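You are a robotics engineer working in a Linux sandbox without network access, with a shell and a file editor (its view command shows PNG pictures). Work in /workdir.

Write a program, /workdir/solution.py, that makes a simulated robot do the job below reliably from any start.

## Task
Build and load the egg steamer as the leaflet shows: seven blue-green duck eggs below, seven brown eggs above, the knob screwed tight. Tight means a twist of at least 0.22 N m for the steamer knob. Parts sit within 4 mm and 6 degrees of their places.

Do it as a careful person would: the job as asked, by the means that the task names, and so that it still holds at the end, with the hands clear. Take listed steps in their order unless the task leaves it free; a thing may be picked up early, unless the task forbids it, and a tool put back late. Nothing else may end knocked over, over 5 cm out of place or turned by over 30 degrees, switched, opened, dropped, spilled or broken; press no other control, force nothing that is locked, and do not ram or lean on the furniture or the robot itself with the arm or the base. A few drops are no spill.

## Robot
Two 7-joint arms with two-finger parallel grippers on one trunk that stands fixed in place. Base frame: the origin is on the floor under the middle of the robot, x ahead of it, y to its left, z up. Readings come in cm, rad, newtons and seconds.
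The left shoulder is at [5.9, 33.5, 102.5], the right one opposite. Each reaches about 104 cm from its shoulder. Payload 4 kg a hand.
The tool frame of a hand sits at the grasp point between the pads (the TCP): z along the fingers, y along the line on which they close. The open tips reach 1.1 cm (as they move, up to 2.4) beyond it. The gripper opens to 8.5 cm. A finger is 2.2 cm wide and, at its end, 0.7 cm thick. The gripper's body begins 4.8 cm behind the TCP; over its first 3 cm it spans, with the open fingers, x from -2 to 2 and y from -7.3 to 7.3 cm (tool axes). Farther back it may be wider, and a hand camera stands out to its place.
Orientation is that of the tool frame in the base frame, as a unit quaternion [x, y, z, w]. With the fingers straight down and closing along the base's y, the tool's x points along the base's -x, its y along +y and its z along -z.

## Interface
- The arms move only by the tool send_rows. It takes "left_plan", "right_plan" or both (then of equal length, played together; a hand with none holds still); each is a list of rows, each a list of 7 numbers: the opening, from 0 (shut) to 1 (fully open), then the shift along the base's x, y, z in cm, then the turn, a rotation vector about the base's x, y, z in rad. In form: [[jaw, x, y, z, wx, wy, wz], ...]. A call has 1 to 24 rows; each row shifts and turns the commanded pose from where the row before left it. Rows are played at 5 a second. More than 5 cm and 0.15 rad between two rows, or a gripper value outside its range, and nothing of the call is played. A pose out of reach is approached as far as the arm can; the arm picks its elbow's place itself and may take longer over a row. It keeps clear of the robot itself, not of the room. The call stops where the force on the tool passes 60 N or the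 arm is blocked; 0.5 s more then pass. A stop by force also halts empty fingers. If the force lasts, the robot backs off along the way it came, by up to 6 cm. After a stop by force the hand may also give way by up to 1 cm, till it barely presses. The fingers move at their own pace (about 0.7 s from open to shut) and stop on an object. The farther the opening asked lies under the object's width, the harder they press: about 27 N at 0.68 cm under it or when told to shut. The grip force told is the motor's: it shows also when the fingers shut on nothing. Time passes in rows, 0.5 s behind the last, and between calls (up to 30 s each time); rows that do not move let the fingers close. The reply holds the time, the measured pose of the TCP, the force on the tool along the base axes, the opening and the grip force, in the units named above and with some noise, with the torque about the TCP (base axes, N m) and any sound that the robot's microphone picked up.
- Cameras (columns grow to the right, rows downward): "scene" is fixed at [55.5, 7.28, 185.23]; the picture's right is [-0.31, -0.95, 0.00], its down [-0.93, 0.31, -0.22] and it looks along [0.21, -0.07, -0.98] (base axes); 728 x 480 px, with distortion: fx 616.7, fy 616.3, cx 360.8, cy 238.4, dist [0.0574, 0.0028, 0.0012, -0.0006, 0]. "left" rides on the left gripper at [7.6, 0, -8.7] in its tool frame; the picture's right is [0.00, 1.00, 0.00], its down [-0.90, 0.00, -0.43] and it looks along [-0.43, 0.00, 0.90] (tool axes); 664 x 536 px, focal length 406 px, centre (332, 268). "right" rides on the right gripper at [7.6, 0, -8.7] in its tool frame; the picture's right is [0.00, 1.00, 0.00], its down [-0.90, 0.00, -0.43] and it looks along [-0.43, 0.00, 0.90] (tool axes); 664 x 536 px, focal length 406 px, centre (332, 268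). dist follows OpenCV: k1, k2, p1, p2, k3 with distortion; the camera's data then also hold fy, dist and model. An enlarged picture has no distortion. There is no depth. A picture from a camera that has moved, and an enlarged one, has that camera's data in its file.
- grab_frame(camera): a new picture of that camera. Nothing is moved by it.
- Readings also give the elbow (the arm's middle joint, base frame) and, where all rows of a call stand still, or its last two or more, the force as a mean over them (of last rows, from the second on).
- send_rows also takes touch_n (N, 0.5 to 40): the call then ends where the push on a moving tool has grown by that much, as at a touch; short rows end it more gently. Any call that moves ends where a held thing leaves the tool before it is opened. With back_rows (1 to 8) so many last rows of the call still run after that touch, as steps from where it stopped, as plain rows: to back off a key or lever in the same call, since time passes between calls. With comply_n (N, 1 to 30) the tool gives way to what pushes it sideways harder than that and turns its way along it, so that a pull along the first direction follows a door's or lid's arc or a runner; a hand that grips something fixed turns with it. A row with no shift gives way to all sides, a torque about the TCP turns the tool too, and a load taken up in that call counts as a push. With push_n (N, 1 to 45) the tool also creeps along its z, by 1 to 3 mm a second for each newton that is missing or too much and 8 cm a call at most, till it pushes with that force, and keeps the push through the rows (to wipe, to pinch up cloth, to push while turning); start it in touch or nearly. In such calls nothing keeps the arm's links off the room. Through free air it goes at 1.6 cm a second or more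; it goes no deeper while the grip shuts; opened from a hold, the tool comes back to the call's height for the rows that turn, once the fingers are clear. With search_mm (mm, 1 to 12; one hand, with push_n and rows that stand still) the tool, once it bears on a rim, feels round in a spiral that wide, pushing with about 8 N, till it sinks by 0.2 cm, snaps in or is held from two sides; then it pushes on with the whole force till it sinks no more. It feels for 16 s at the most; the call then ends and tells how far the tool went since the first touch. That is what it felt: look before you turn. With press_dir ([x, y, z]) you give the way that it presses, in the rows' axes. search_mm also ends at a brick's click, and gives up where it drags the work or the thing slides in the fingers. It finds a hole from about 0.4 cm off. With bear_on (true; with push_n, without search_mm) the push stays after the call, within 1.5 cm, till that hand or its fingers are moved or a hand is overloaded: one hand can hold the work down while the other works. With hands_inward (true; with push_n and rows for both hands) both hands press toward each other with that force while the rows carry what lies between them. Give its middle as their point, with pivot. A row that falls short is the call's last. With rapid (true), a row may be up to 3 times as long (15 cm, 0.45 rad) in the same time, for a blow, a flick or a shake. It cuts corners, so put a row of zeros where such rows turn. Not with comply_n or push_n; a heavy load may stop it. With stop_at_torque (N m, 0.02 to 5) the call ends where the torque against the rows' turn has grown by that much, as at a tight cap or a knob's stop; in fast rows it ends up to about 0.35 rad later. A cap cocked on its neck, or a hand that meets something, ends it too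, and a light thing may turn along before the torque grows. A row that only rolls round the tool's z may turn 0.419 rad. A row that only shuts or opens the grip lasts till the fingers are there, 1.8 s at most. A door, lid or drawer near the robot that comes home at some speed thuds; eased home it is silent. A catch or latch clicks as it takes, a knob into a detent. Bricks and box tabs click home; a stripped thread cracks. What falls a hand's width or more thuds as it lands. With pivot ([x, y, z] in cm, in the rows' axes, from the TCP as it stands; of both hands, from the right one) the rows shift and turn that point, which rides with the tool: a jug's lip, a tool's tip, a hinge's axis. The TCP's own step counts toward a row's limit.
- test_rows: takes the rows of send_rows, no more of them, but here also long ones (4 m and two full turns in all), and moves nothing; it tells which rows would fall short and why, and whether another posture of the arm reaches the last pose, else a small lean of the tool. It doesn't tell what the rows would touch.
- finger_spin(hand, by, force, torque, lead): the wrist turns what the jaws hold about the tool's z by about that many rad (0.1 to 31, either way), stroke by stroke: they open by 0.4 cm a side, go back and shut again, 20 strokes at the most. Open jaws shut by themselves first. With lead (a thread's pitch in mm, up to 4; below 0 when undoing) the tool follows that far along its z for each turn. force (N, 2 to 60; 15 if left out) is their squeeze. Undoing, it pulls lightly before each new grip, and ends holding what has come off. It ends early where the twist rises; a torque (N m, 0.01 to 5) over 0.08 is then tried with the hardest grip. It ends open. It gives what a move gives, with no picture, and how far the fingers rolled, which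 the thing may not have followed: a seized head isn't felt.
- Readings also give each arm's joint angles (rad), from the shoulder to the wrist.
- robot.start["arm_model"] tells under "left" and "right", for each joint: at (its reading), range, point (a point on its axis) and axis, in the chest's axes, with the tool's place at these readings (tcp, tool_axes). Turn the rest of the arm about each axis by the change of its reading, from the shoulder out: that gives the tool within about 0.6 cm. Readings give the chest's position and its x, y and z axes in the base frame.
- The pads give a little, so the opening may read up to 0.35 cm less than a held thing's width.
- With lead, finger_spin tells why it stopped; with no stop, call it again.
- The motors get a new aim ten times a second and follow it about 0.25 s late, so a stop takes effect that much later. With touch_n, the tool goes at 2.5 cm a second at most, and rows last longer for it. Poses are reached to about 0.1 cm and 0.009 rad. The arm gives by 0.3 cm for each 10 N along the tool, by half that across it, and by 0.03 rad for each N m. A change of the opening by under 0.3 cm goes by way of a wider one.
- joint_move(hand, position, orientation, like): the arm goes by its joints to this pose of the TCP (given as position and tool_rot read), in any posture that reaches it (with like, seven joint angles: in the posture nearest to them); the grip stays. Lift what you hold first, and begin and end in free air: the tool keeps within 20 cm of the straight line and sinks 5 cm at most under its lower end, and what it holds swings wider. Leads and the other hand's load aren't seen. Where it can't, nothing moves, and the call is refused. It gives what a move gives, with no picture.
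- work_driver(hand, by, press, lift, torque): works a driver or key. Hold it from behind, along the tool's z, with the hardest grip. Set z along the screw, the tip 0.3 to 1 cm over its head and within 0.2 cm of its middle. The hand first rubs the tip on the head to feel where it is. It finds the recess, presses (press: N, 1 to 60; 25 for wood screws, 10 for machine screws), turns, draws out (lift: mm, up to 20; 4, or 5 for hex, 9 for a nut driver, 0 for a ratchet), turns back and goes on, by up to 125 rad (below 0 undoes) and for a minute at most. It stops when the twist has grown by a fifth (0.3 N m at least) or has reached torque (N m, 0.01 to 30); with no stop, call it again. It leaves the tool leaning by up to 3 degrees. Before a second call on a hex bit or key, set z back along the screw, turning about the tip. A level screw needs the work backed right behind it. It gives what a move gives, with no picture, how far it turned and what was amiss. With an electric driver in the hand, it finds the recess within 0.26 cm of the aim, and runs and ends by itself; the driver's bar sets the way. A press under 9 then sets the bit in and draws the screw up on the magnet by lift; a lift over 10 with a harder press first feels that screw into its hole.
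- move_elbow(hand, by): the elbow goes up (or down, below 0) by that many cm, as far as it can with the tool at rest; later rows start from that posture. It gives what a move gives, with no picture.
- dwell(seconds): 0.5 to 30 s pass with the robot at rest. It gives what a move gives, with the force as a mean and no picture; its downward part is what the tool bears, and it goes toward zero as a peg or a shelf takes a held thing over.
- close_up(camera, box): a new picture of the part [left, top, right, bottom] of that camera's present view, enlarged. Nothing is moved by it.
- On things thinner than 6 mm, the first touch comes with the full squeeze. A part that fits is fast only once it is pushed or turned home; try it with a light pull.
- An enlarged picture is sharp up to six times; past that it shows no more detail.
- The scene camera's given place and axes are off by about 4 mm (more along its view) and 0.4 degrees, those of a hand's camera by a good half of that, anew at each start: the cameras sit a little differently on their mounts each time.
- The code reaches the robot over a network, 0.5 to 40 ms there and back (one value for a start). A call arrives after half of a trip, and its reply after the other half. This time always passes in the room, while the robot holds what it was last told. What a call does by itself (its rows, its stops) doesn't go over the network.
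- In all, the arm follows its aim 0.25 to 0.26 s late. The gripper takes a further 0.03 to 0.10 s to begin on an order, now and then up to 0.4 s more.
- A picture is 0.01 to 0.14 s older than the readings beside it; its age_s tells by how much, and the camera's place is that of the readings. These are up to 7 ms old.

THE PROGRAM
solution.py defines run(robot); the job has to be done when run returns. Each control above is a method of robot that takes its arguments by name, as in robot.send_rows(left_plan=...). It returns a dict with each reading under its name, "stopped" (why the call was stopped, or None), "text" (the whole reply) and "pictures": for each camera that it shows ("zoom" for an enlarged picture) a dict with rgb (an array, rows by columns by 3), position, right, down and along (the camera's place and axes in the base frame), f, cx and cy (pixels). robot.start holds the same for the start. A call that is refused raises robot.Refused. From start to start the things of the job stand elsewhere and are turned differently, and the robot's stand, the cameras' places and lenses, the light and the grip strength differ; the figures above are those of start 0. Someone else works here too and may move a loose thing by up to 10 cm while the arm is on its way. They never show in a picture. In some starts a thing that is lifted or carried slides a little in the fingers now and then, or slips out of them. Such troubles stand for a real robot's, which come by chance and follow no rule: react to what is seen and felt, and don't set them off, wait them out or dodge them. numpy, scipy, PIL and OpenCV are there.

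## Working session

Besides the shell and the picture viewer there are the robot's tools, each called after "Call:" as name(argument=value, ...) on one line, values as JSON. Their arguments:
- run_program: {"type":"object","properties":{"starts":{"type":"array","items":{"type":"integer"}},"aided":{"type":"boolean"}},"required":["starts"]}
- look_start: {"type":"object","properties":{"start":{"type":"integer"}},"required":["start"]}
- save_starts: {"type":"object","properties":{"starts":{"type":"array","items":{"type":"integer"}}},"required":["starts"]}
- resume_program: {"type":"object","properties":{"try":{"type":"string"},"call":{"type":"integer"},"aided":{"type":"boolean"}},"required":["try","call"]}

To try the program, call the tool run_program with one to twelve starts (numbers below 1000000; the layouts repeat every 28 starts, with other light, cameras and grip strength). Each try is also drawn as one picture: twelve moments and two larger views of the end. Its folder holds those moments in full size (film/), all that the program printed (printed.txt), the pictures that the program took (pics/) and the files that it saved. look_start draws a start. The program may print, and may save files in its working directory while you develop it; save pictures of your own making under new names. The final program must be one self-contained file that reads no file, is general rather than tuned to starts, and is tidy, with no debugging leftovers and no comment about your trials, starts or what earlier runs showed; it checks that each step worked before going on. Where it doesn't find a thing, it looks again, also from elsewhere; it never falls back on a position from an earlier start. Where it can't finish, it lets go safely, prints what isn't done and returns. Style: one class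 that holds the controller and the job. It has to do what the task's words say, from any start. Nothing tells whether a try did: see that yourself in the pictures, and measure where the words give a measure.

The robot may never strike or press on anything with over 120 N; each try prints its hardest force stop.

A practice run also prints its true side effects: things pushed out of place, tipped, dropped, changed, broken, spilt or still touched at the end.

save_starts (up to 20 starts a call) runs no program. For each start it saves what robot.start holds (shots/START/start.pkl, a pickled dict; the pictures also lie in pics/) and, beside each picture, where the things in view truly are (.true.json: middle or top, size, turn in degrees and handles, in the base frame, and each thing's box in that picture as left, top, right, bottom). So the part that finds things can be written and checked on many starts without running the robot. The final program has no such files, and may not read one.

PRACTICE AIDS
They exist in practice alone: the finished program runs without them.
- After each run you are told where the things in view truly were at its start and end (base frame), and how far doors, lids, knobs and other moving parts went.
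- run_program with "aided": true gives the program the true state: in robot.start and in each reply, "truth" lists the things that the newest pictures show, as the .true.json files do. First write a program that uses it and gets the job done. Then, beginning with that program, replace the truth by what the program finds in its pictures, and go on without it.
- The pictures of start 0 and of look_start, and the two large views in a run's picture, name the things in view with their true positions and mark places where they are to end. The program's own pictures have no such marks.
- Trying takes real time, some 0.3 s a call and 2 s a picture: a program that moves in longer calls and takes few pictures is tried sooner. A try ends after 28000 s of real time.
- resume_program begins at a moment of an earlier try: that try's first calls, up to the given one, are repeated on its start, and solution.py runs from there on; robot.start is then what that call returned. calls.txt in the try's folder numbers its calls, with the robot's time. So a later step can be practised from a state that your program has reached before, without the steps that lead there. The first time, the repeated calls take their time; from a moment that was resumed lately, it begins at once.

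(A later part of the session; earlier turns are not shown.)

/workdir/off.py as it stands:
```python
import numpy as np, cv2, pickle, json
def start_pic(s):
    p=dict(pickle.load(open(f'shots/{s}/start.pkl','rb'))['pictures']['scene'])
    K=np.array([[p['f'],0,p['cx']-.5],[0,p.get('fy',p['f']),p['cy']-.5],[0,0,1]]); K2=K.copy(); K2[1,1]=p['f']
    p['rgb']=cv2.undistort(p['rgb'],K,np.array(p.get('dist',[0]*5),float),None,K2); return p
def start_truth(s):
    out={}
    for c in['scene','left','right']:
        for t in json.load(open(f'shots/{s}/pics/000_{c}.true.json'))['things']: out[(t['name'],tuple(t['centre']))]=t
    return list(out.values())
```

Call:
run_program(starts=[19,20,21,22,23,24,25,26,27])

```text
start 19: the program ran to its end; ended at 1138 s after 623 calls; force stops 0; side effects: none; picture: runs/054_start19/film.png
truly, at the start (base frame, cm): steamer foot middle [74.8, 12.0, 83.1], turned -88.0 degrees; short spacer middle [52.1, 31.7, 75.1], turned -88.0 degrees; duck egg middle [57.8, 46.2, 77.8], turned 10.0 degrees; duck egg middle [57.9, 40.0, 77.8], turned -8.0 degrees; duck egg middle [58.1, 33.8, 77.8], turned 10.0 degrees; duck egg middle [58.2, 27.6, 77.8], turned 25.0 degrees; duck egg middle [63.4, 43.2, 77.9], turned 8.0 degrees; duck egg middle [63.6, 37.0, 77.8], turned -179.0 degrees; duck egg middle [63.7, 30.8, 77.9], turned -5.0 degrees; egg plate middle [84.9, 35.1, 75.0], turned 6.0 degrees; long spacer middle [52.9, 10.5, 76.7], turned 80.0 degrees; hen egg middle [57.2, -11.5, 77.4], turned 87.0 degrees; hen egg middle [56.9, -17.7, 77.5], turned -46.0 degrees; hen egg middle [56.6, -23.9, 77.5], turned 40.0 degrees; hen egg middle [56.3, -30.1, 77.4], turned -149.0 degrees; hen egg middle [62.6,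 -14.9, 77.5], turned 17.0 degrees
truly, at the end (base frame, cm): steamer foot middle [74.8, 12.0, 83.1], turned -88.0 degrees; short spacer middle [74.9, 12.0, 75.9], turned -17.0 degrees; duck egg middle [72.2, 5.7, 78.7], turned 7.0 degrees; duck egg middle [78.1, 6.1, 78.7], turned 34.0 degrees; duck egg middle [79.8, 16.6, 78.7], turned 154.0 degrees; duck egg middle [74.3, 18.8, 78.8], turned 100.0 degrees; duck egg middle [69.2, 15.8, 78.7], turned 75.0 degrees; duck egg middle [68.3, 10.0, 78.7], turned -136.0 degrees; duck egg middle [81.5, 10.9, 78.7], turned 102.0 degrees; egg plate middle [74.8, 12.0, 78.0], turned -73.0 degrees; long spacer middle [74.8, 12.0, 81.7], turned 15.0 degrees; hen egg middle [78.1, 6.0, 85.8], turned -134.0 degrees; hen egg middle [81.5, 10.7, 85.8], turned 89.0 degrees; hen egg middle [74.6, 18.8, 85.8], turned -167.0 degrees; hen egg middle [69.3, 16.0, 85.9], turned 55.0 degrees; hen egg middle [80.0, 16.4, 85.8], turned 38.0 degrees
The steamer is built.

start 20: the program ran to its end; ended at 1119 s after 607 calls; force stops 0; side effects: none; picture: runs/054_start20/film.png
truly, at the start (base frame, cm): steamer foot middle [79.0, -6.6, 83.1], turned 90.0 degrees; short spacer middle [53.1, 11.7, 75.1], turned 174.0 degrees; duck egg middle [59.4, 31.2, 77.8], turned 11.0 degrees; duck egg middle [59.7, 25.0, 77.8], turned -7.0 degrees; duck egg middle [59.9, 18.8, 77.8], turned 11.0 degrees; duck egg middle [60.1, 12.6, 77.8], turned 26.0 degrees; duck egg middle [65.1, 28.3, 77.9], turned 9.0 degrees; duck egg middle [65.4, 22.1, 77.8], turned -178.0 degrees; duck egg middle [65.6, 15.9, 77.9], turned -4.0 degrees; egg plate middle [82.3, 16.8, 75.0], turned 100.0 degrees; long spacer middle [65.1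, 2.0, 76.7], turned 96.0 degrees; hen egg middle [62.0, -26.5, 77.4], turned 73.0 degrees; hen egg middle [60.2, -32.5, 77.5], turned -59.0 degrees; hen egg middle [58.5, -38.4, 77.5], turned 26.0 degrees; hen egg middle [56.7, -44.4, 77.4], turned -163.0 degrees; hen egg middle [66.5, -31.1, 77.5], turned 3.0 degrees
truly, at the end (base frame, cm): steamer foot middle [79.0, -6.6, 83.1], turned 90.0 degrees; short spacer middle [79.0, -6.7, 75.9], turned -142.0 degrees; duck egg middle [84.8, -3.2, 78.7], turned 162.0 degrees; duck egg middle [85.3, -9.1, 78.7], turned 12.0 degrees; duck egg middle [81.1, -13.1, 78.7], turned -67.0 degrees; duck egg middle [79.9, 0.1, 78.7], turned -41.0 degrees; duck egg middle [74.3, -1.7, 78.7], turned 31.0 degrees; duck egg middle [72.2, -7.3, 78.8], turned -145.0 degrees; duck egg middle [75.2, -12.3, 78.7], turned -112.0 degrees; egg plate middle [79.0, -6.7, 78.0], turned -33.0 degrees; long spacer middle [79.0, -6.7, 81.7], turned 6.0 degrees; hen egg middle [81.1, -13.0, 85.8], turned 29.0 degrees; hen egg middle [84.8, -3.1, 85.8], turned -34.0 degrees; hen egg middle [85.4, -8.9, 85.8], turned 4.0 degrees; hen egg middle [75.3, -12.3, 85.8], turned -96.0 degrees; hen egg middle [72.2, -7.3, 85.8], turned 47.0 degrees
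The steamer is built.

start 21: the program ran to its end; ended at 1163 s after 687 calls; force stops 0; side effects: none; picture: runs/054_start21/film.png
truly, at the start (base frame, cm): steamer foot middle [85.7, 5.8, 83.1], turned 177.0 degrees; short spacer middle [72.1, 17.0, 75.1], turned 39.0 degrees; duck egg middle [61.1, 44.4, 77.8], turned 8.0 degrees; duck egg middle [61.0, 38.2, 77.8], turned -9.0 degrees; duck egg middle [61.0, 32.0, 77.8], turned 9.0 degrees; duck egg middle [61.0, 25.8, 77.8], turned 24.0 degrees; duck egg middle [66.6, 41.3, 77.9], turned 6.0 degrees; duck egg middle [66.6, 35.1, 77.8], turned 180.0 degrees; duck egg middle [66.6, 28.9, 77.9], turned -7.0 degrees; egg plate middle [85.6, 35.9, 75.0], turned -134.0 degrees; long spacer middle [69.5, -8.8, 76.7], turned -62.0 degrees; hen egg middle [62.7, -17.6, 77.4], turned 90.0 degrees; hen egg middle [62.8, -23.8, 77.5], turned -42.0 degrees; hen egg middle [62.9, -30.0, 77.5], turned 44.0 degrees; hen egg middle [63.0, -36.2, 77.4], turned -146.0 degrees; hen egg middle [68.4, -20.6, 77.5], turned 20.0 degrees
truly, at the end (base frame, cm): steamer foot middle [85.7, 5.8, 83.1], turned 177.0 degrees; short spacer middle [85.8, 5.8, 75.9], turned 71.0 degrees; duck egg middle [83.1, -0.5, 78.7], turned -166.0 degrees; duck egg middle [89.0, -0.2, 78.7], turned -106.0 degrees; duck egg middle [90.8, 10.3, 78.8], turned -59.0 degrees; duck egg middle [85.4, 12.5, 78.8], turned 114.0 degrees; duck egg middle [80.2, 9.7, 78.7], turned 73.0 degrees; duck egg middle [79.2, 3.9, 78.8], turned 145.0 degrees; duck egg middle [92.4, 4.6, 78.8], turned -118.0 degrees; egg plate middle [85.7, 5.8, 78.0], turned 131.0 degrees; long spacer middle [85.8, 5.8, 81.7], turned -145.0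 degrees; hen egg middle [83.2, -0.5, 85.8], turned 146.0 degrees; hen egg middle [89.0, -0.1, 85.8], turned 112.0 degrees; hen egg middle [90.8, 10.4, 85.9], turned -141.0 degrees; hen egg middle [85.3, 12.6, 85.9], turned 131.0 degrees; hen egg middle [92.4, 4.7, 85.9], turned -36.0 degrees
Setback: the short spacer is not properly in the fingers.
Setback: no pose for this step can be reached.
Setback: no pose for this step can be reached.
Setback: no pose for this step can be reached.
Setback: no pose for this step can be reached.
Not done: knob, tightening

start 22: the program ran to its end; ended at 1180 s after 629 calls; force stops 0; side effects: none; picture: runs/054_start22/film.png
truly, at the start (base frame, cm): steamer foot middle [75.4, 0.5, 83.1], turned -88.0 degrees; short spacer middle [54.5, -0.6, 75.1], turned 166.0 degrees; duck egg middle [56.4, 40.1, 77.8], turned 11.0 degrees; duck egg middle [56.6, 33.9, 77.8], turned -7.0 degrees; duck egg middle [56.9, 27.7, 77.8], turned 11.0 degrees; duck egg middle [57.2, 21.5, 77.8], turned 26.0 degrees; duck egg middle [62.1, 37.3, 77.9], turned 9.0 degrees; duck egg middle [62.4, 31.1, 77.8], turned -178.0 degrees; duck egg middle [62.6, 24.9, 77.9], turned -4.0 degrees; egg plate middle [78.1, 26.2, 75.0], turned -89.0 degrees; long spacer middle [62.2, -7.5, 76.7], turned -91.0 degrees; hen egg middle [58.5, -19.1, 77.4], turned 89.0 degrees; hen egg middle [58.5, -25.3, 77.5], turned -43.0 degrees; hen egg middle [58.4, -31.5, 77.5], turned 43.0 degrees; hen egg middle [58.4, -37.7, 77.4], turned -147.0 degrees; hen egg middle [64.1, -22.3, 77.5], turned 19.0 degrees
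truly, at the end (base frame, cm): steamer foot middle [75.5, 0.5, 83.1], turned -88.0 degrees; short spacer middle [75.5, 0.6, 75.9], turned -165.0 degrees; duck egg middle [70.4, 5.1, 78.7], turned 127.0 degrees; duck egg middle [77.9, -5.8, 78.7], turned -74.0 degrees; duck egg middle [81.0, 4.4, 78.7], turned 70.0 degrees; duck egg middle [75.9, 7.3, 78.7], turned 111.0 degrees; duck egg middle [68.7, -0.5, 78.7], turned 1.0 degrees; duck egg middle [72.1, -5.3, 78.7], turned -155.0 degrees; duck egg middle [81.9, -1.4, 78.7], turned -46.0 degrees; egg plate middle [75.4, 0.5, 78.0], turned 176.0 degrees; long spacer middle [75.5, 0.6, 81.7], turned 169.0 degrees; hen egg middle [77.9, -5.8, 85.8], turned -107.0 degrees; hen egg middle [82.0, -1.6, 85.8], turned 43.0 degrees; hen egg middle [76.1, 7.3, 85.8], turned -179.0 degrees; hen egg middle [70.6, 5.2, 85.8], turned 138.0 degrees; hen egg middle [81.2, 4.3, 85.8], turned 48.0 degrees
The steamer is built.

start 23: the program ran to its end; ended at 1130 s after 616 calls; force stops 0; side effects: none; picture: runs/054_start23/film.png
truly, at the start (base frame, cm): steamer foot middle [81.1, 1.1, 83.1], turned -87.0 degrees; short spacer middle [54.4, 2.8, 75.1], turned -165.0 degrees; duck egg middle [57.8, 33.5, 77.8], turned 11.0 degrees; duck egg middle [58.1, 27.3, 77.8], turned -6.0 degrees; duck egg middle [58.4, 21.1, 77.8], turned 12.0 degrees; duck egg middle [58.7, 14.9, 77.8], turned 27.0 degrees; duck egg middle [63.5, 30.6, 77.9], turned 9.0 degrees; duck egg middle [63.8, 24.4, 77.8], turned -177.0 degrees; duck egg middle [64.1, 18.2, 77.9], turned -4.0 degrees; egg plate middle [81.9, 27.1, 75.0], turned -91.0 degrees; long spacer middle [69.6, -11.0, 74.9], turned 85.0 degrees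; hen egg middle [61.7, -27.7, 77.4], turned 85.0 degrees; hen egg middle [61.2, -33.8, 77.5], turned -47.0 degrees; hen egg middle [60.8, -40.0, 77.5], turned 39.0 degrees; hen egg middle [60.3, -46.2, 77.4], turned -151.0 degrees; hen egg middle [67.0, -31.2, 77.5], turned 15.0 degrees
truly, at the end (base frame, cm): steamer foot middle [81.1, 1.1, 83.1], turned -87.0 degrees; short spacer middle [81.2, 1.1, 75.9], turned -149.0 degrees; duck egg middle [83.8, -5.1, 78.7], turned -176.0 degrees; duck egg middle [77.9, -4.9, 78.7], turned 0.0 degrees; duck egg middle [86.5, 5.2, 78.7], turned -53.0 degrees; duck egg middle [81.4, 7.9, 78.7], turned 138.0 degrees; duck egg middle [76.0, 5.6, 78.7], turned 71.0 degrees; duck egg middle [74.4, -0.1, 78.7], turned -140.0 degrees; duck egg middle [87.7, -0.7, 78.7], turned -49.0 degrees; egg plate middle [81.1, 1.1, 78.0], turned 178.0 degrees; hen egg middle [77.8, -4.8, 85.8], turned 63.0 degrees; hen egg middle [83.7, -5.1, 85.8], turned 16.0 degrees; hen egg middle [86.7, 5.1, 85.8], turned -106.0 degrees; hen egg middle [81.5, 8.0, 85.8], turned -59.0 degrees; hen egg middle [87.7, -0.7, 85.9], turned -69.0 degrees; hen egg middle [76.1, 5.7, 85.9], turned 133.0 degrees
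The steamer is built.

start 24: the program ran to its end; ended at 1304 s after 714 calls; force stops 0; side effects: none; picture: runs/054_start24/film.png
truly, at the start (base frame, cm): steamer foot middle [82.8, 2.1, 83.1], turned -93.0 degrees; short spacer middle [61.0, 6.3, 75.9], turned -179.0 degrees; duck egg middle [59.1, 35.8, 77.8], turned 6.0 degrees; duck egg middle [58.8, 29.6, 77.8], turned -12.0 degrees; duck egg middle [58.5, 23.4, 77.8], turned 6.0 degrees; duck egg middle [58.2, 17.3, 77.8], turned 21.0 degrees; duck egg middle [64.5, 32.5, 77.9], turned 4.0 degrees; duck egg middle [64.3, 26.3, 77.8], turned 177.0 degrees; duck egg middle [64.0, 20.1, 77.9], turned -9.0 degrees; egg plate middle [80.9, 34.9, 75.0], turned 170.0 degrees; long spacer middle [53.6, -3.3, 76.7], turned -172.0 degrees; hen egg middle [58.9, -19.8, 77.4], turned 98.0 degrees; hen egg middle [59.8, -25.9, 77.5], turned -35.0 degrees; hen egg middle [60.7, -32.1, 77.5], turned 51.0 degrees; hen egg middle [61.5, -38.2, 77.4], turned -138.0 degrees; hen egg middle [64.9, -22.1, 77.5], turned 28.0 degrees
truly, at the end (base frame, cm): steamer foot middle [82.7, 2.1, 83.1], turned -93.0 degrees; short spacer middle [82.8, 2.0, 75.9], turned -130.0 degrees; duck egg middle [79.4, -3.9, 78.7], turned -165.0 degrees; duck egg middle [85.3, -4.2, 78.7], turned -33.0 degrees; duck egg middle [88.3, 6.0, 78.7], turned 147.0 degrees; duck egg middle [83.1, 8.8, 78.7], turned 122.0 degrees; duck egg middle [77.7, 6.6, 78.7], turned -173.0 degrees; duck egg middle [76.0, 0.9, 78.7], turned 163.0 degrees; duck egg middle [89.2, 0.1, 78.7], turned -13.0 degrees; egg plate middle [82.7, 2.0, 78.0], turned 74.0 degrees; long spacer middle [82.8, 2.0, 81.7], turned 6.0 degrees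; hen egg middle [79.4, -3.8, 85.8], turned 175.0 degrees; hen egg middle [85.3, -4.2, 85.8], turned 10.0 degrees; hen egg middle [88.3, 6.1, 85.8], turned 88.0 degrees; hen egg middle [83.1, 8.9, 85.8], turned -66.0 degrees; hen egg middle [89.2, 0.3, 85.8], turned -8.0 degrees
Setback: the plate is not properly in the fingers.
Setback: the knob is not where it was expected.
The steamer is built.

start 25: the program ran to its end; ended at 1083 s after 608 calls; force stops 0; side effects: none; picture: runs/054_start25/film.png
truly, at the start (base frame, cm): steamer foot middle [76.7, -0.9, 83.1], turned -90.0 degrees; short spacer middle [52.9, -7.8, 75.1], turned 64.0 degrees; duck egg middle [58.1, 35.8, 77.8], turned 9.0 degrees; duck egg middle [58.1, 29.6, 77.8], turned -9.0 degrees; duck egg middle [58.1, 23.4, 77.8], turned 9.0 degrees; duck egg middle [58.1, 17.2, 77.8], turned 24.0 degrees; duck egg middle [63.7, 32.7, 77.9], turned 6.0 degrees; duck egg middle [63.7, 26.5, 77.8], turned 180.0 degrees; duck egg middle [63.7, 20.3, 77.9], turned -6.0 degrees; egg plate middle [83.2, 28.4, 75.0], turned 143.0 degrees; long spacer middle [63.7, -8.4, 76.7], turned 96.0 degrees; hen egg middle [58.3, -19.0, 77.4], turned 101.0 degrees; hen egg middle [59.6, -25.1, 77.5], turned -31.0 degrees; hen egg middle [60.8, -31.2, 77.5], turned 54.0 degrees; hen egg middle [62.0, -37.2, 77.4], turned -135.0 degrees; hen egg middle [64.4, -20.9, 77.5], turned 31.0 degrees
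truly, at the end (base frame, cm): steamer foot middle [76.7, -0.9, 83.1], turned -90.0 degrees; short spacer middle [76.7, -1.0, 75.9], turned 102.0 degrees; duck egg middle [82.4, 2.7, 78.7], turned 86.0 degrees; duck egg middle [79.0, -7.3, 78.7], turned 7.0 degrees; duck egg middle [83.1, -3.1, 78.7], turned -105.0 degrees; duck egg middle [77.3, 5.9, 78.7], turned -101.0 degrees; duck egg middle [71.8, 3.8, 78.8], turned -135.0 degrees; duck egg middle [69.9, -1.8, 78.7], turned 131.0 degrees; duck egg middle [73.1, -6.7, 78.7], turned -68.0 degrees; egg plate middle [76.7, -0.9, 78.0], turned 72.0 degrees; long spacer middle [76.7, -0.9, 81.7], turned -3.0 degrees; hen egg middle [73.3, -6.8, 85.8], turned -109.0 degrees; hen egg middle [79.2, -7.2, 85.8], turned 12.0 degrees; hen egg middle [82.3, 3.0, 85.8], turned -87.0 degrees; hen egg middle [77.2, 5.9, 85.8], turned 131.0 degrees; hen egg middle [83.2, -2.9, 85.9], turned -38.0 degrees
The steamer is built.

start 26: the program ran to its end; ended at 1137 s after 654 calls; force stops 0; side effects: none; picture: runs/054_start26/film.png
truly, at the start (base frame, cm): steamer foot middle [86.5, -3.3, 83.1], turned 102.0 degrees; short spacer middle [69.5, -6.1, 75.9], turned 14.0 degrees; duck egg middle [63.3, 35.6, 77.8], turned 19.0 degrees; duck egg middle [64.4, 29.5, 77.8], turned 1.0 degrees; duck egg middle [65.5, 23.4, 77.8], turned 19.0 degrees; duck egg middle [66.7, 17.3, 77.8], turned 34.0 degrees; duck egg middle [69.4, 33.5, 77.9], turned 17.0 degrees; duck egg middle [70.5, 27.4, 77.8], turned -170.0 degrees; duck egg middle [71.6, 21.3, 77.9], turned 4.0 degrees; egg plate middle [89.5, 23.1, 75.0], turned 94.0 degrees; long spacer middle [59.9, -12.7, 76.7], turned 6.0 degrees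; hen egg middle [63.5, -24.1, 77.4], turned 97.0 degrees; hen egg middle [64.2, -30.3, 77.5], turned -36.0 degrees; hen egg middle [65.0, -36.4, 77.5], turned 50.0 degrees; hen egg middle [65.8, -42.6, 77.4], turned -139.0 degrees; hen egg middle [69.4, -26.5, 77.5], turned 27.0 degrees
truly, at the end (base frame, cm): steamer foot middle [86.5, -3.3, 83.1], turned 102.0 degrees; short spacer middle [86.5, -3.4, 75.9], turned 45.0 degrees; duck egg middle [92.1, 0.5, 78.7], turned 22.0 degrees; duck egg middle [89.0, -9.7, 78.7], turned -1.0 degrees; duck egg middle [93.0, -5.4, 78.7], turned -25.0 degrees; duck egg middle [87.0, 3.4, 78.7], turned 154.0 degrees; duck egg middle [81.5, 1.2, 78.7], turned 70.0 degrees; duck egg middle [79.8, -4.5, 78.7], turned 75.0 degrees; duck egg middle [83.1, -9.3, 78.8], turned -139.0 degrees; egg plate middle [86.5, -3.4, 78.0], turned 22.0 degrees; long spacer middle [86.5, -3.4, 81.7], turned -72.0 degrees; hen egg middle [83.2, -9.3, 85.8], turned -178.0 degrees; hen egg middle [89.1, -9.6, 85.8], turned -29.0 degrees; hen egg middle [92.0, 0.6, 85.8], turned -8.0 degrees; hen egg middle [86.8, 3.5, 85.8], turned -161.0 degrees; hen egg middle [93.0, -5.2, 85.8], turned -6.0 degrees
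The steamer is built.

start 27: the program ran to its end; ended at 1015 s after 514 calls; force stops 0; side effects: none; picture: runs/054_start27/film.png
truly, at the start (base frame, cm): steamer foot middle [91.6, -4.1, 83.1], turned -113.0 degrees; short spacer middle [63.1, -8.5, 75.1], turned -37.0 degrees; duck egg middle [68.1, 30.8, 77.8], turned 9.0 degrees; duck egg middle [68.1, 24.6, 77.8], turned -9.0 degrees; duck egg middle [68.1, 18.4, 77.8], turned 9.0 degrees; duck egg middle [68.1, 12.2, 77.8], turned 24.0 degrees; duck egg middle [73.7, 27.7, 77.9], turned 6.0 degrees; duck egg middle [73.7, 21.5, 77.8], turned 180.0 degrees; duck egg middle [73.7, 15.3, 77.9], turned -6.0 degrees; egg plate middle [92.8, 25.9, 75.0], turned -84.0 degrees; long spacer middle [62.0, 18.5, 76.7], turned 179.0 degrees; hen egg middle [66.1, -24.5, 77.4], turned 88.0 degrees; hen egg middle [65.9, -30.7, 77.5], turned -44.0 degrees; hen egg middle [65.8, -36.9, 77.5], turned 41.0 degrees; hen egg middle [65.6, -43.1, 77.4], turned -148.0 degrees; hen egg middle [71.6, -27.8, 77.5], turned 18.0 degrees
truly, at the end (base frame, cm): steamer foot middle [91.6, -4.1, 83.1], turned -113.0 degrees; short spacer middle [91.6, -4.0, 75.9], turned 8.0 degrees; duck egg middle [92.1, 2.7, 78.4], turned -62.0 degrees; duck egg middle [97.2, -0.2, 78.5], turned -94.0 degrees; duck egg middle [98.1, -6.0, 78.9], turned -101.0 degrees; duck egg middle [86.6, 0.6, 78.6], turned -131.0 degrees; duck egg middle [73.7, 27.5, 77.9], turned 43.0 degrees; duck egg middle [73.8, 21.3, 77.8], turned -23.0 degrees; duck egg middle [73.8, 15.1, 77.8], turned 128.0 degrees; egg plate middle [91.6, -4.1, 78.0], turned -30.0 degrees; long spacer middle [62.0, 18.5, 76.7], turned 179.0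 degrees; hen egg middle [66.1, -24.5, 77.4], turned 88.0 degrees; hen egg middle [65.9, -30.7, 77.5], turned -44.0 degrees; hen egg middle [65.8, -36.9, 77.5], turned 41.0 degrees; hen egg middle [65.6, -43.1, 77.4], turned -148.0 degrees; hen egg middle [71.6, -27.8, 77.5], turned 18.0 degrees
Setback: the left hand did not get where it was sent.
Setback: the left hand did not get where it was sent.
Setback: the left hand did not get where it was sent.
Setback: the left hand did not get where it was sent.
Setback: no pose for this step can be reached.
Not done: duck egg, duck egg, duck egg, long spacer, plate, hen egg, hen egg, hen egg, hen egg, hen egg, hen egg, hen egg, sleeve, knob, tightening
```

View /workdir/runs/054_start21/film.png

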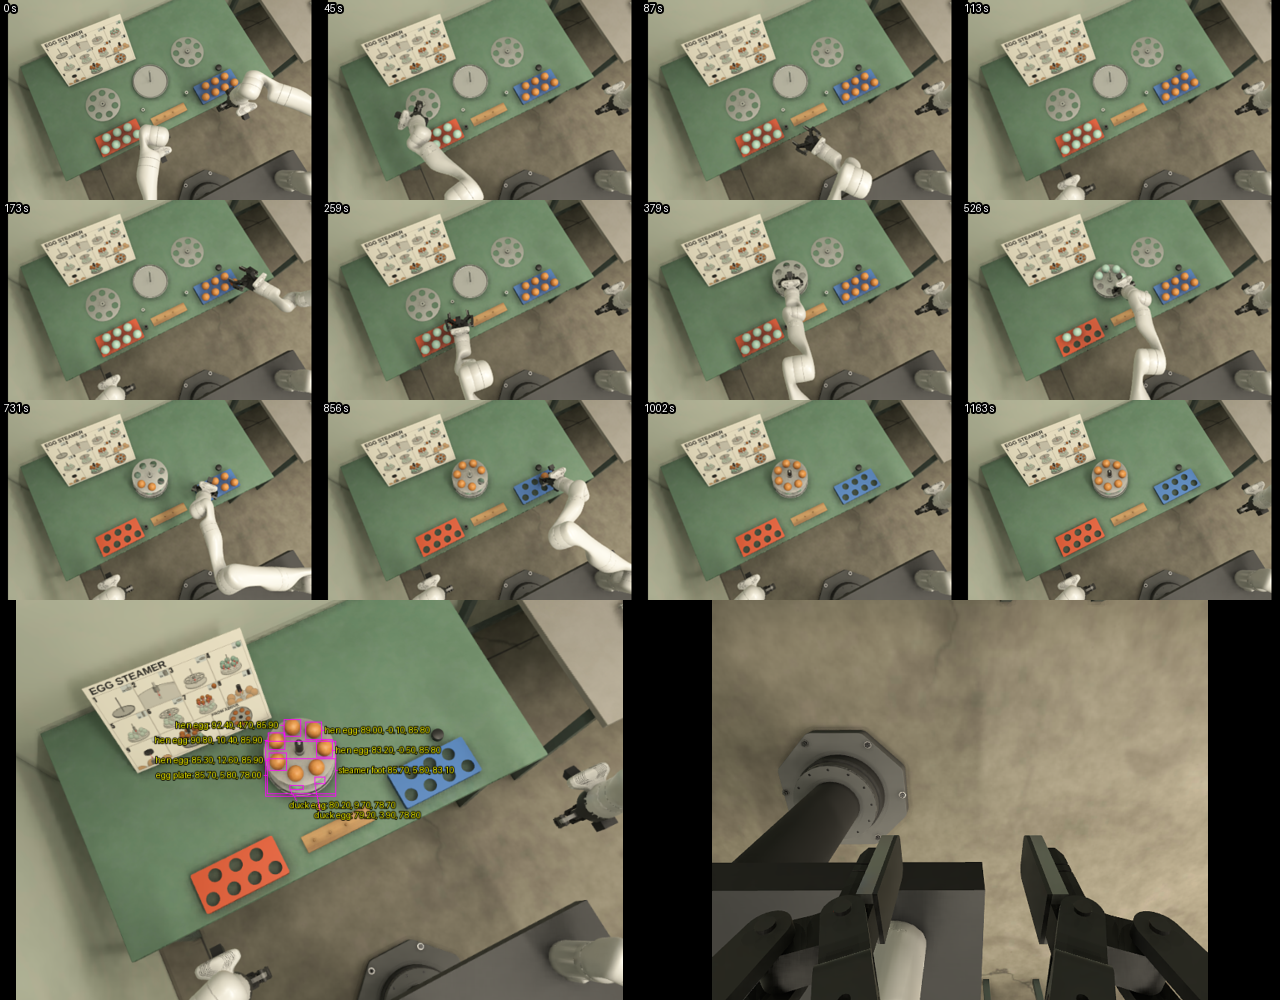

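```bash
cd /workdir; ./mk
```

```text
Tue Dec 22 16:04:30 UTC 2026
```

Call:
run_program(starts=[21,27], aided=true)

```text
start 21: the program ran to its end; ended at 1329 s after 767 calls; force stops 0; side effects: none; picture: runs/055_start21/film.png
truly, at the start (base frame, cm): steamer foot middle [85.7, 5.8, 83.1], turned 177.0 degrees; short spacer middle [72.1, 17.0, 75.1], turned 39.0 degrees; duck egg middle [61.1, 44.4, 77.8], turned 8.0 degrees; duck egg middle [61.0, 38.2, 77.8], turned -9.0 degrees; duck egg middle [61.0, 32.0, 77.8], turned 9.0 degrees; duck egg middle [61.0, 25.8, 77.8], turned 24.0 degrees; duck egg middle [66.6, 41.3, 77.9], turned 6.0 degrees; duck egg middle [66.6, 35.1, 77.8], turned 180.0 degrees; duck egg middle [66.6, 28.9, 77.9], turned -7.0 degrees; egg plate middle [85.6, 35.9, 75.0], turned -134.0 degrees; long spacer middle [69.5, -8.8, 76.7], turned -62.0 degrees; hen egg middle [62.7, -17.6, 77.4], turned 90.0 degrees; hen egg middle [62.8, -23.8, 77.5], turned -42.0 degrees; hen egg middle [62.9, -30.0, 77.5], turned 44.0 degrees; hen egg middle [63.0, -36.2, 77.4], turned -146.0 degrees; hen egg middle [68.4, -20.6, 77.5], turned 20.0 degrees
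truly, at the end (base frame, cm): steamer foot middle [85.8, 5.9, 83.1], turned 177.0 degrees; short spacer middle [85.9, 5.9, 75.9], turned 83.0 degrees; duck egg middle [83.1, -0.4, 78.7], turned -61.0 degrees; duck egg middle [89.0, -0.2, 78.7], turned -135.0 degrees; duck egg middle [90.9, 10.3, 78.7], turned -57.0 degrees; duck egg middle [85.5, 12.6, 78.8], turned 13.0 degrees; duck egg middle [80.3, 9.8, 78.7], turned -125.0 degrees; duck egg middle [79.3, 4.0, 78.8], turned -178.0 degrees; duck egg middle [92.5, 4.6, 78.7], turned -49.0 degrees; egg plate middle [85.8, 5.8, 78.0], turned 131.0 degrees; long spacer middle [85.8, 5.8, 81.7], turned -177.0 degrees; hen egg middle [83.2, -0.4, 85.8], turned 175.0 degrees; hen egg middle [89.1, 0.0, 85.8], turned -55.0 degrees; hen egg middle [90.9, 10.4, 85.8], turned 136.0 degrees; hen egg middle [85.5, 12.7, 85.8], turned 134.0 degrees; hen egg middle [92.5, 4.8, 85.8], turned -56.0 degrees
Setback: no pose for this step can be reached.
Setback: no pose for this step can be reached.
Setback: the knob is not where it was expected.
The steamer is built.

start 27: the program ran to its end; ended at 1451 s after 835 calls; force stops 0; side effects: none; picture: runs/055_start27/film.png
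truly, at the start (base frame, cm): steamer foot middle [91.6, -4.1, 83.1], turned -113.0 degrees; short spacer middle [63.1, -8.5, 75.1], turned -37.0 degrees; duck egg middle [68.1, 30.8, 77.8], turned 9.0 degrees; duck egg middle [68.1, 24.6, 77.8], turned -9.0 degrees; duck egg middle [68.1, 18.4, 77.8], turned 9.0 degrees; duck egg middle [68.1, 12.2, 77.8], turned 24.0 degrees; duck egg middle [73.7, 27.7, 77.9], turned 6.0 degrees; duck egg middle [73.7, 21.5, 77.8], turned 180.0 degrees; duck egg middle [73.7, 15.3, 77.9], turned -6.0 degrees; egg plate middle [92.8, 25.9, 75.0], turned -84.0 degrees; long spacer middle [62.0, 18.5, 76.7], turned 179.0 degrees; hen egg middle [66.1, -24.5, 77.4], turned 88.0 degrees; hen egg middle [65.9, -30.7, 77.5], turned -44.0 degrees; hen egg middle [65.8, -36.9, 77.5], turned 41.0 degrees; hen egg middle [65.6, -43.1, 77.4], turned -148.0 degrees; hen egg middle [71.6, -27.8, 77.5], turned 18.0 degrees
truly, at the end (base frame, cm): steamer foot middle [91.6, -4.1, 83.1], turned -113.0 degrees; short spacer middle [91.6, -4.1, 75.9], turned -11.0 degrees; duck egg middle [97.3, -0.5, 78.7], turned 116.0 degrees; duck egg middle [98.0, -6.3, 78.7], turned -128.0 degrees; duck egg middle [93.8, -10.5, 78.7], turned -85.0 degrees; duck egg middle [92.2, 2.6, 78.7], turned 59.0 degrees; duck egg middle [86.7, 0.6, 78.7], turned 172.0 degrees; duck egg middle [84.8, -4.9, 78.7], turned 86.0 degrees; duck egg middle [87.9, -9.9, 78.7], turned 26.0 degrees; egg plate middle [91.5, -4.1, 78.0], turned 122.0 degrees; long spacer middle [91.6, -4.1, 81.7], turned 42.0 degrees; hen egg middle [88.0, -9.9, 85.8], turned 19.0 degrees; hen egg middle [93.9, -10.4, 85.8], turned -167.0 degrees; hen egg middle [97.2, -0.3, 85.8], turned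 39.0 degrees; hen egg middle [92.2, 2.7, 85.8], turned 60.0 degrees; hen egg middle [98.0, -6.2, 85.8], turned 150.0 degrees
Setback: the plate is not properly in the fingers.
Setback: the sleeve does not reach its seat.
The steamer is built.
```

```bash
cd /workdir; grep "S knob\|S blue\|^survey\|TROUBLE\|NO WAY\|T steamer knob\|T knob" runs/055_start21/log.txt | cut -c1-200 | uniq; ls runs/055_start21/state_19*; echo; cat lib.py | head -60; ls tmp | head -100
```

```text
    NO WAY right [ 38. -43.  98.] [ 0. -0. -0.]
survey {'left': np.float64(77.75), 'right': np.float64(66.0)} {'left': array([0., 0., 0., 0., 0., 0.]), 'right': array([0., 0., 0., 0., 0., 0.])}
    S blue tray [ 65.19 -26.64  75.2 ] yaw 91 lean 0.0 score 0.67
survey {'left': np.float64(77.75), 'right': np.float64(66.0)} {'left': array([ 0.02,  0.01, -0.03, -0.  ,  0.  ,  0.  ]), 'right': array([-0.06, -0.15, -0.12,  0.  , -0.  ,  0.  ])}
    S blue tray [ 65.56 -27.08  75.2 ] yaw 90 lean 0.0 score 0.68
    S knob [ 75.42 -33.7   75.15] yaw -32 lean 0.0 score 0.83
TROUBLE RuntimeError: no pose for this step can be reached last fit knob [ 75.38 -33.74  75.15] 0.94 ['do_job', 'do_step', 'start_knob', 'start_on_rod', 'go_to_best']
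survey {'left': np.float64(77.75), 'right': np.float64(66.0)} {'left': array([ 0.02,  0.01, -0.03, -0.  ,  0.  ,  0.  ]), 'right': array([-0.06, -0.15, -0.12,  0.  , -0.  ,  0.  ])}
    S blue tray [ 65.47 -26.65  75.2 ] yaw 90 lean 0.0 score 0.76
    S knob [ 75.47 -33.68  75.15] yaw -38 lean 0.0 score 0.84
TROUBLE RuntimeError: no pose for this step can be reached last fit knob [ 75.41 -33.68  75.15] 0.96 ['do_job', 'do_step', 'start_knob', 'start_on_rod', 'go_to_best']
survey {'left': np.float64(77.75), 'right': np.float64(66.0)} {'left': array([ 0.02,  0.01, -0.03, -0.  ,  0.  ,  0.  ]), 'right': array([-0.06, -0.15, -0.12,  0.  , -0.  ,  0.  ])}
    S blue tray [ 65.47 -26.63  75.2 ] yaw 90 lean 0.0 score 0.74
    S knob [ 75.39 -33.75  75.15] yaw -54 lean 0.0 score 0.82
TROUBLE RuntimeError: the knob is not where it was expected last fit knob [ 74.75 -33.21  75.15] 0.03 ['do_job', 'do_step', 'start_knob', 'take_part', 'pick', 'find']
survey {'left': np.float64(77.75), 'right': np.float64(66.0)} {'left': array([ 0.02,  0.01, -0.03, -0.  ,  0.  ,  0.  ]), 'right': array([-0.06, -0.15, -0.12,  0.  , -0.  ,  0.  ])}
    S blue tray [ 65.47 -26.66  75.2 ] yaw 90 lean 0.0 score 0.76
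    S knob [ 74.81 -42.16  75.15] yaw 132 lean 0.0 score 0.82
runs/055_start21/state_19_491.pkl
runs/055_start21/state_19_530.pkl
runs/055_start21/state_19_569.pkl
runs/055_start21/state_19_621.pkl

import glob,os,pickle,json,time
_here=os.path.dirname(os.path.abspath(__file__))
open(_here+'/tmp/all.py','w').write(''.join(open(_f).read() for _f in sorted(glob.glob(_here+'/src/[a-w]_*.py')))); exec(compile(open(_here+'/tmp/all.py').read(),_here+'/tmp/all.py','exec'))
np.set_printoptions(precision=2,suppress=True,linewidth=170)
from off import start_pic,start_truth
def load_pic(f):
    j=json.load(open(f[:-4]+'.json')); j['rgb']=cv2.imread(f)[...,::-1].copy(); return j
def overlay(view,things,scale=2,text=True):
    im=cv2.resize(np.clip(view.rgb,0,255).astype('u1')[...,::-1],None,fx=scale,fy=scale,interpolation=cv2.INTER_CUBIC)
    for t in things:
        _,px,_,seen=traced(view,t)
        for p,s in zip(px,seen):
            if s: cv2.circle(im,tuple(np.clip((p+.5)*scale*8-4,-1e5,1e5).astype(int).tolist()),8,(255,0,255),-1,cv2.LINE_AA,3)
        if text: cv2.putText(im,f'{t.kind[:5]} {t.score:.2f}',tuple(np.clip(project(view,t.middle)*scale,-1e5,1e5).astype(int).tolist()),0,.4,(0,255,255),1,cv2.LINE_AA)
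    return im
def load_view(run,n):
    d=pickle.load(open(f'runs/{run}/v{n:03d}.pkl','rb')); v=d['view']; v.rgb=v.rgb.astype('f4'); v.shade=cv2.GaussianBlur(np.log(v.rgb+25),(0,0),.8); v.heeded=np.ones(v.rgb.shape[:2],'u1'); return SimpleNamespace(**d)
def sheet(ims,cols,out='tmp/m1.png',w=620):
    ims=[cv2.resize(i,None,fx=min(w/i.shape[1],w*.81/i.shape[0]),fy=min(w/i.shape[1],w*.81/i.shape[0]),interpolation=cv2.INTER_AREA) for i in ims]
    h=max(i.shape[0] for i in ims); M=np.zeros((h*((len(ims)+cols-1)//cols),w*cols,3),'u1')
    for k,i in enumerate(ims): M[k//cols*h:k//cols*h+i.shape[0],k%cols*w:k%cols*w+i.shape[1]]=i
    cv2.imwrite(out,M)
def fresh(t):
    if t is not None and not hasattr(t,'endwise'): t.endwise=False
    return t
def load_job(run,k):
    job=EggSteamer.__new__(EggSteamer); vars(job).update(pickle.load(open(sorted(glob.glob(f'runs/{run}/state_{k}_*'))[0],'rb')))
    for t in job.loose+job.stack: fresh(t)
    return job
_lv=load_view
def load_view(run,n):
    d=_lv(run,n)
    for t in d.loose+d.stack+[d.held]: fresh(t)
    return d
a.png
all.py
b.png
e.py
e1.py
e2.py
e37.py
e38.py
e39.py
e40.py
e41.py
e42.py
e_cinch.py
e_elb.py
ed1.py
ed2.py
ed3.py
ed46.py
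ed47.py
ed48.py
elb_data.pkl
elb_fit.py
elb_lib.py
final.py
final_v1.py
final_v2.py
m1.png
m2.png
resume.py
rods
t.py
t_arr.py
t_ba.py
t_c2.py
t_c3.py
t_c4.py
t_cal.py
t_col.py
t_d.py
t_dish.py
t_dk.py
t_drift.py
t_e.py
t_el.py
t_elb.py
t_elb2.py
t_elb3.py
t_elb4.py
t_elb5.py
t_elb6.py
t_elb7.py
t_elb8.py
t_ext.py
t_f.py
t_g.py
t_ik.py
t_k.py
t_k2.py
t_k3.py
t_k4.py
t_knob.py
t_l.py
t_leaf.py
t_lim.py
t_p.py
t_pl.py
t_pl2.py
t_plan.py
t_q.py
t_q2.py
t_r.py
t_r2.py
t_r3.py
t_rod.py
t_rodfp.py
t_rp.py
t_s.py
t_s2.py
t_seat.py
t_sp.py
t_st.py
t_st2.py
t_st3.py
t_st4.py
t_sur.py
t_unt.py
t_v.py
t_wall.py
t_x.py
x.py
x_data1.py
x_data2.py
x_drops.py
x_ease.py
x_faults.py
x_flip.py
x_knob.py
x_model.py
x_plates.py
x_probe.py
```

```bash
cd /workdir; ls runs/054_start27; sed -n 225,330p runs/054_start27/calls.txt | cut -c1-200
```

```text
calls.txt
film
film.png
pics
printed.txt
solution.py
225 440.8 s send_rows
226 442.5 s send_rows
227 443.5 s dwell
228 443.5 s close_up
229 444.5 s test_rows
230 448.9 s send_rows
231 449.9 s dwell
232 449.9 s close_up
233 453.5 s send_rows
234 454.4 s send_rows
235 456.7 s send_rows
236 456.9 s test_rows
237 460.6 s send_rows
238 461.6 s dwell
239 461.6 s close_up
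240 463.5 s send_rows
241 465.6 s send_rows
242 469.5 s send_rows
243 471.3 s send_rows
244 472.2 s send_rows
245 473.9 s send_rows
246 474.9 s dwell
247 474.9 s close_up
248 475.8 s test_rows
249 479.0 s send_rows
250 480.0 s dwell
251 480.0 s close_up
252 483.6 s send_rows
253 484.5 s send_rows
254 486.0 s send_rows
255 486.3 s test_rows
256 489.0 s send_rows
257 490.0 s dwell
258 490.0 s close_up
259 491.9 s send_rows
260 494.1 s send_rows
261 497.9 s send_rows
262 499.7 s send_rows
263 500.6 s send_rows
264 502.3 s send_rows
265 503.3 s dwell
266 503.3 s close_up
267 504.1 s test_rows
268 507.1 s send_rows
269 508.1 s dwell
270 508.1 s close_up
271 511.7 s send_rows
272 513.4 s send_rows
273 514.9 s send_rows
274 515.2 s test_rows
275 517.7 s send_rows
276 518.7 s dwell
277 518.7 s close_up
278 520.6 s send_rows
279 522.7 s send_rows
280 526.4 s send_rows
281 528.1 s send_rows
282 529.2 s send_rows
283 530.9 s send_rows
284 531.9 s dwell
285 531.9 s close_up
286 532.6 s test_rows
287 535.1 s send_rows
288 536.1 s dwell
289 536.1 s close_up
290 539.7 s send_rows
291 540.6 s send_rows
292 542.1 s send_rows
293 542.5 s test_rows
294 546.2 s send_rows
295 547.2 s dwell
296 547.2 s close_up
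297 549.3 s send_rows
298 551.4 s send_rows
299 554.9 s send_rows
300 557.3 s send_rows
301 558.2 s test_rows
302 562.5 s send_rows
303 565.6 s send_rows
304 566.5 s send_rows
305 568.2 s send_rows
306 569.2 s send_rows
307 570.9 s send_rows
308 571.0 s test_rows
309 574.8 s send_rows
310 575.8 s dwell
311 575.8 s close_up
312 584.0 s joint_move
313 584.2 s test_rows
314 586.9 s send_rows
315 587.9 s dwell
316 587.9 s close_up
317 596.6 s joint_move
318 596.9 s test_rows
319 602.6 s send_rows
320 603.6 s dwell
321 603.6 s close_up
322 605.5 s test_rows
323 610.4 s send_rows
324 614.9 s joint_move
325 615.2 s test_rows
326 619.0 s send_rows
327 620.0 s dwell
328 620.0 s close_up
329 620.8 s test_rows
330 624.0 s send_rows
```

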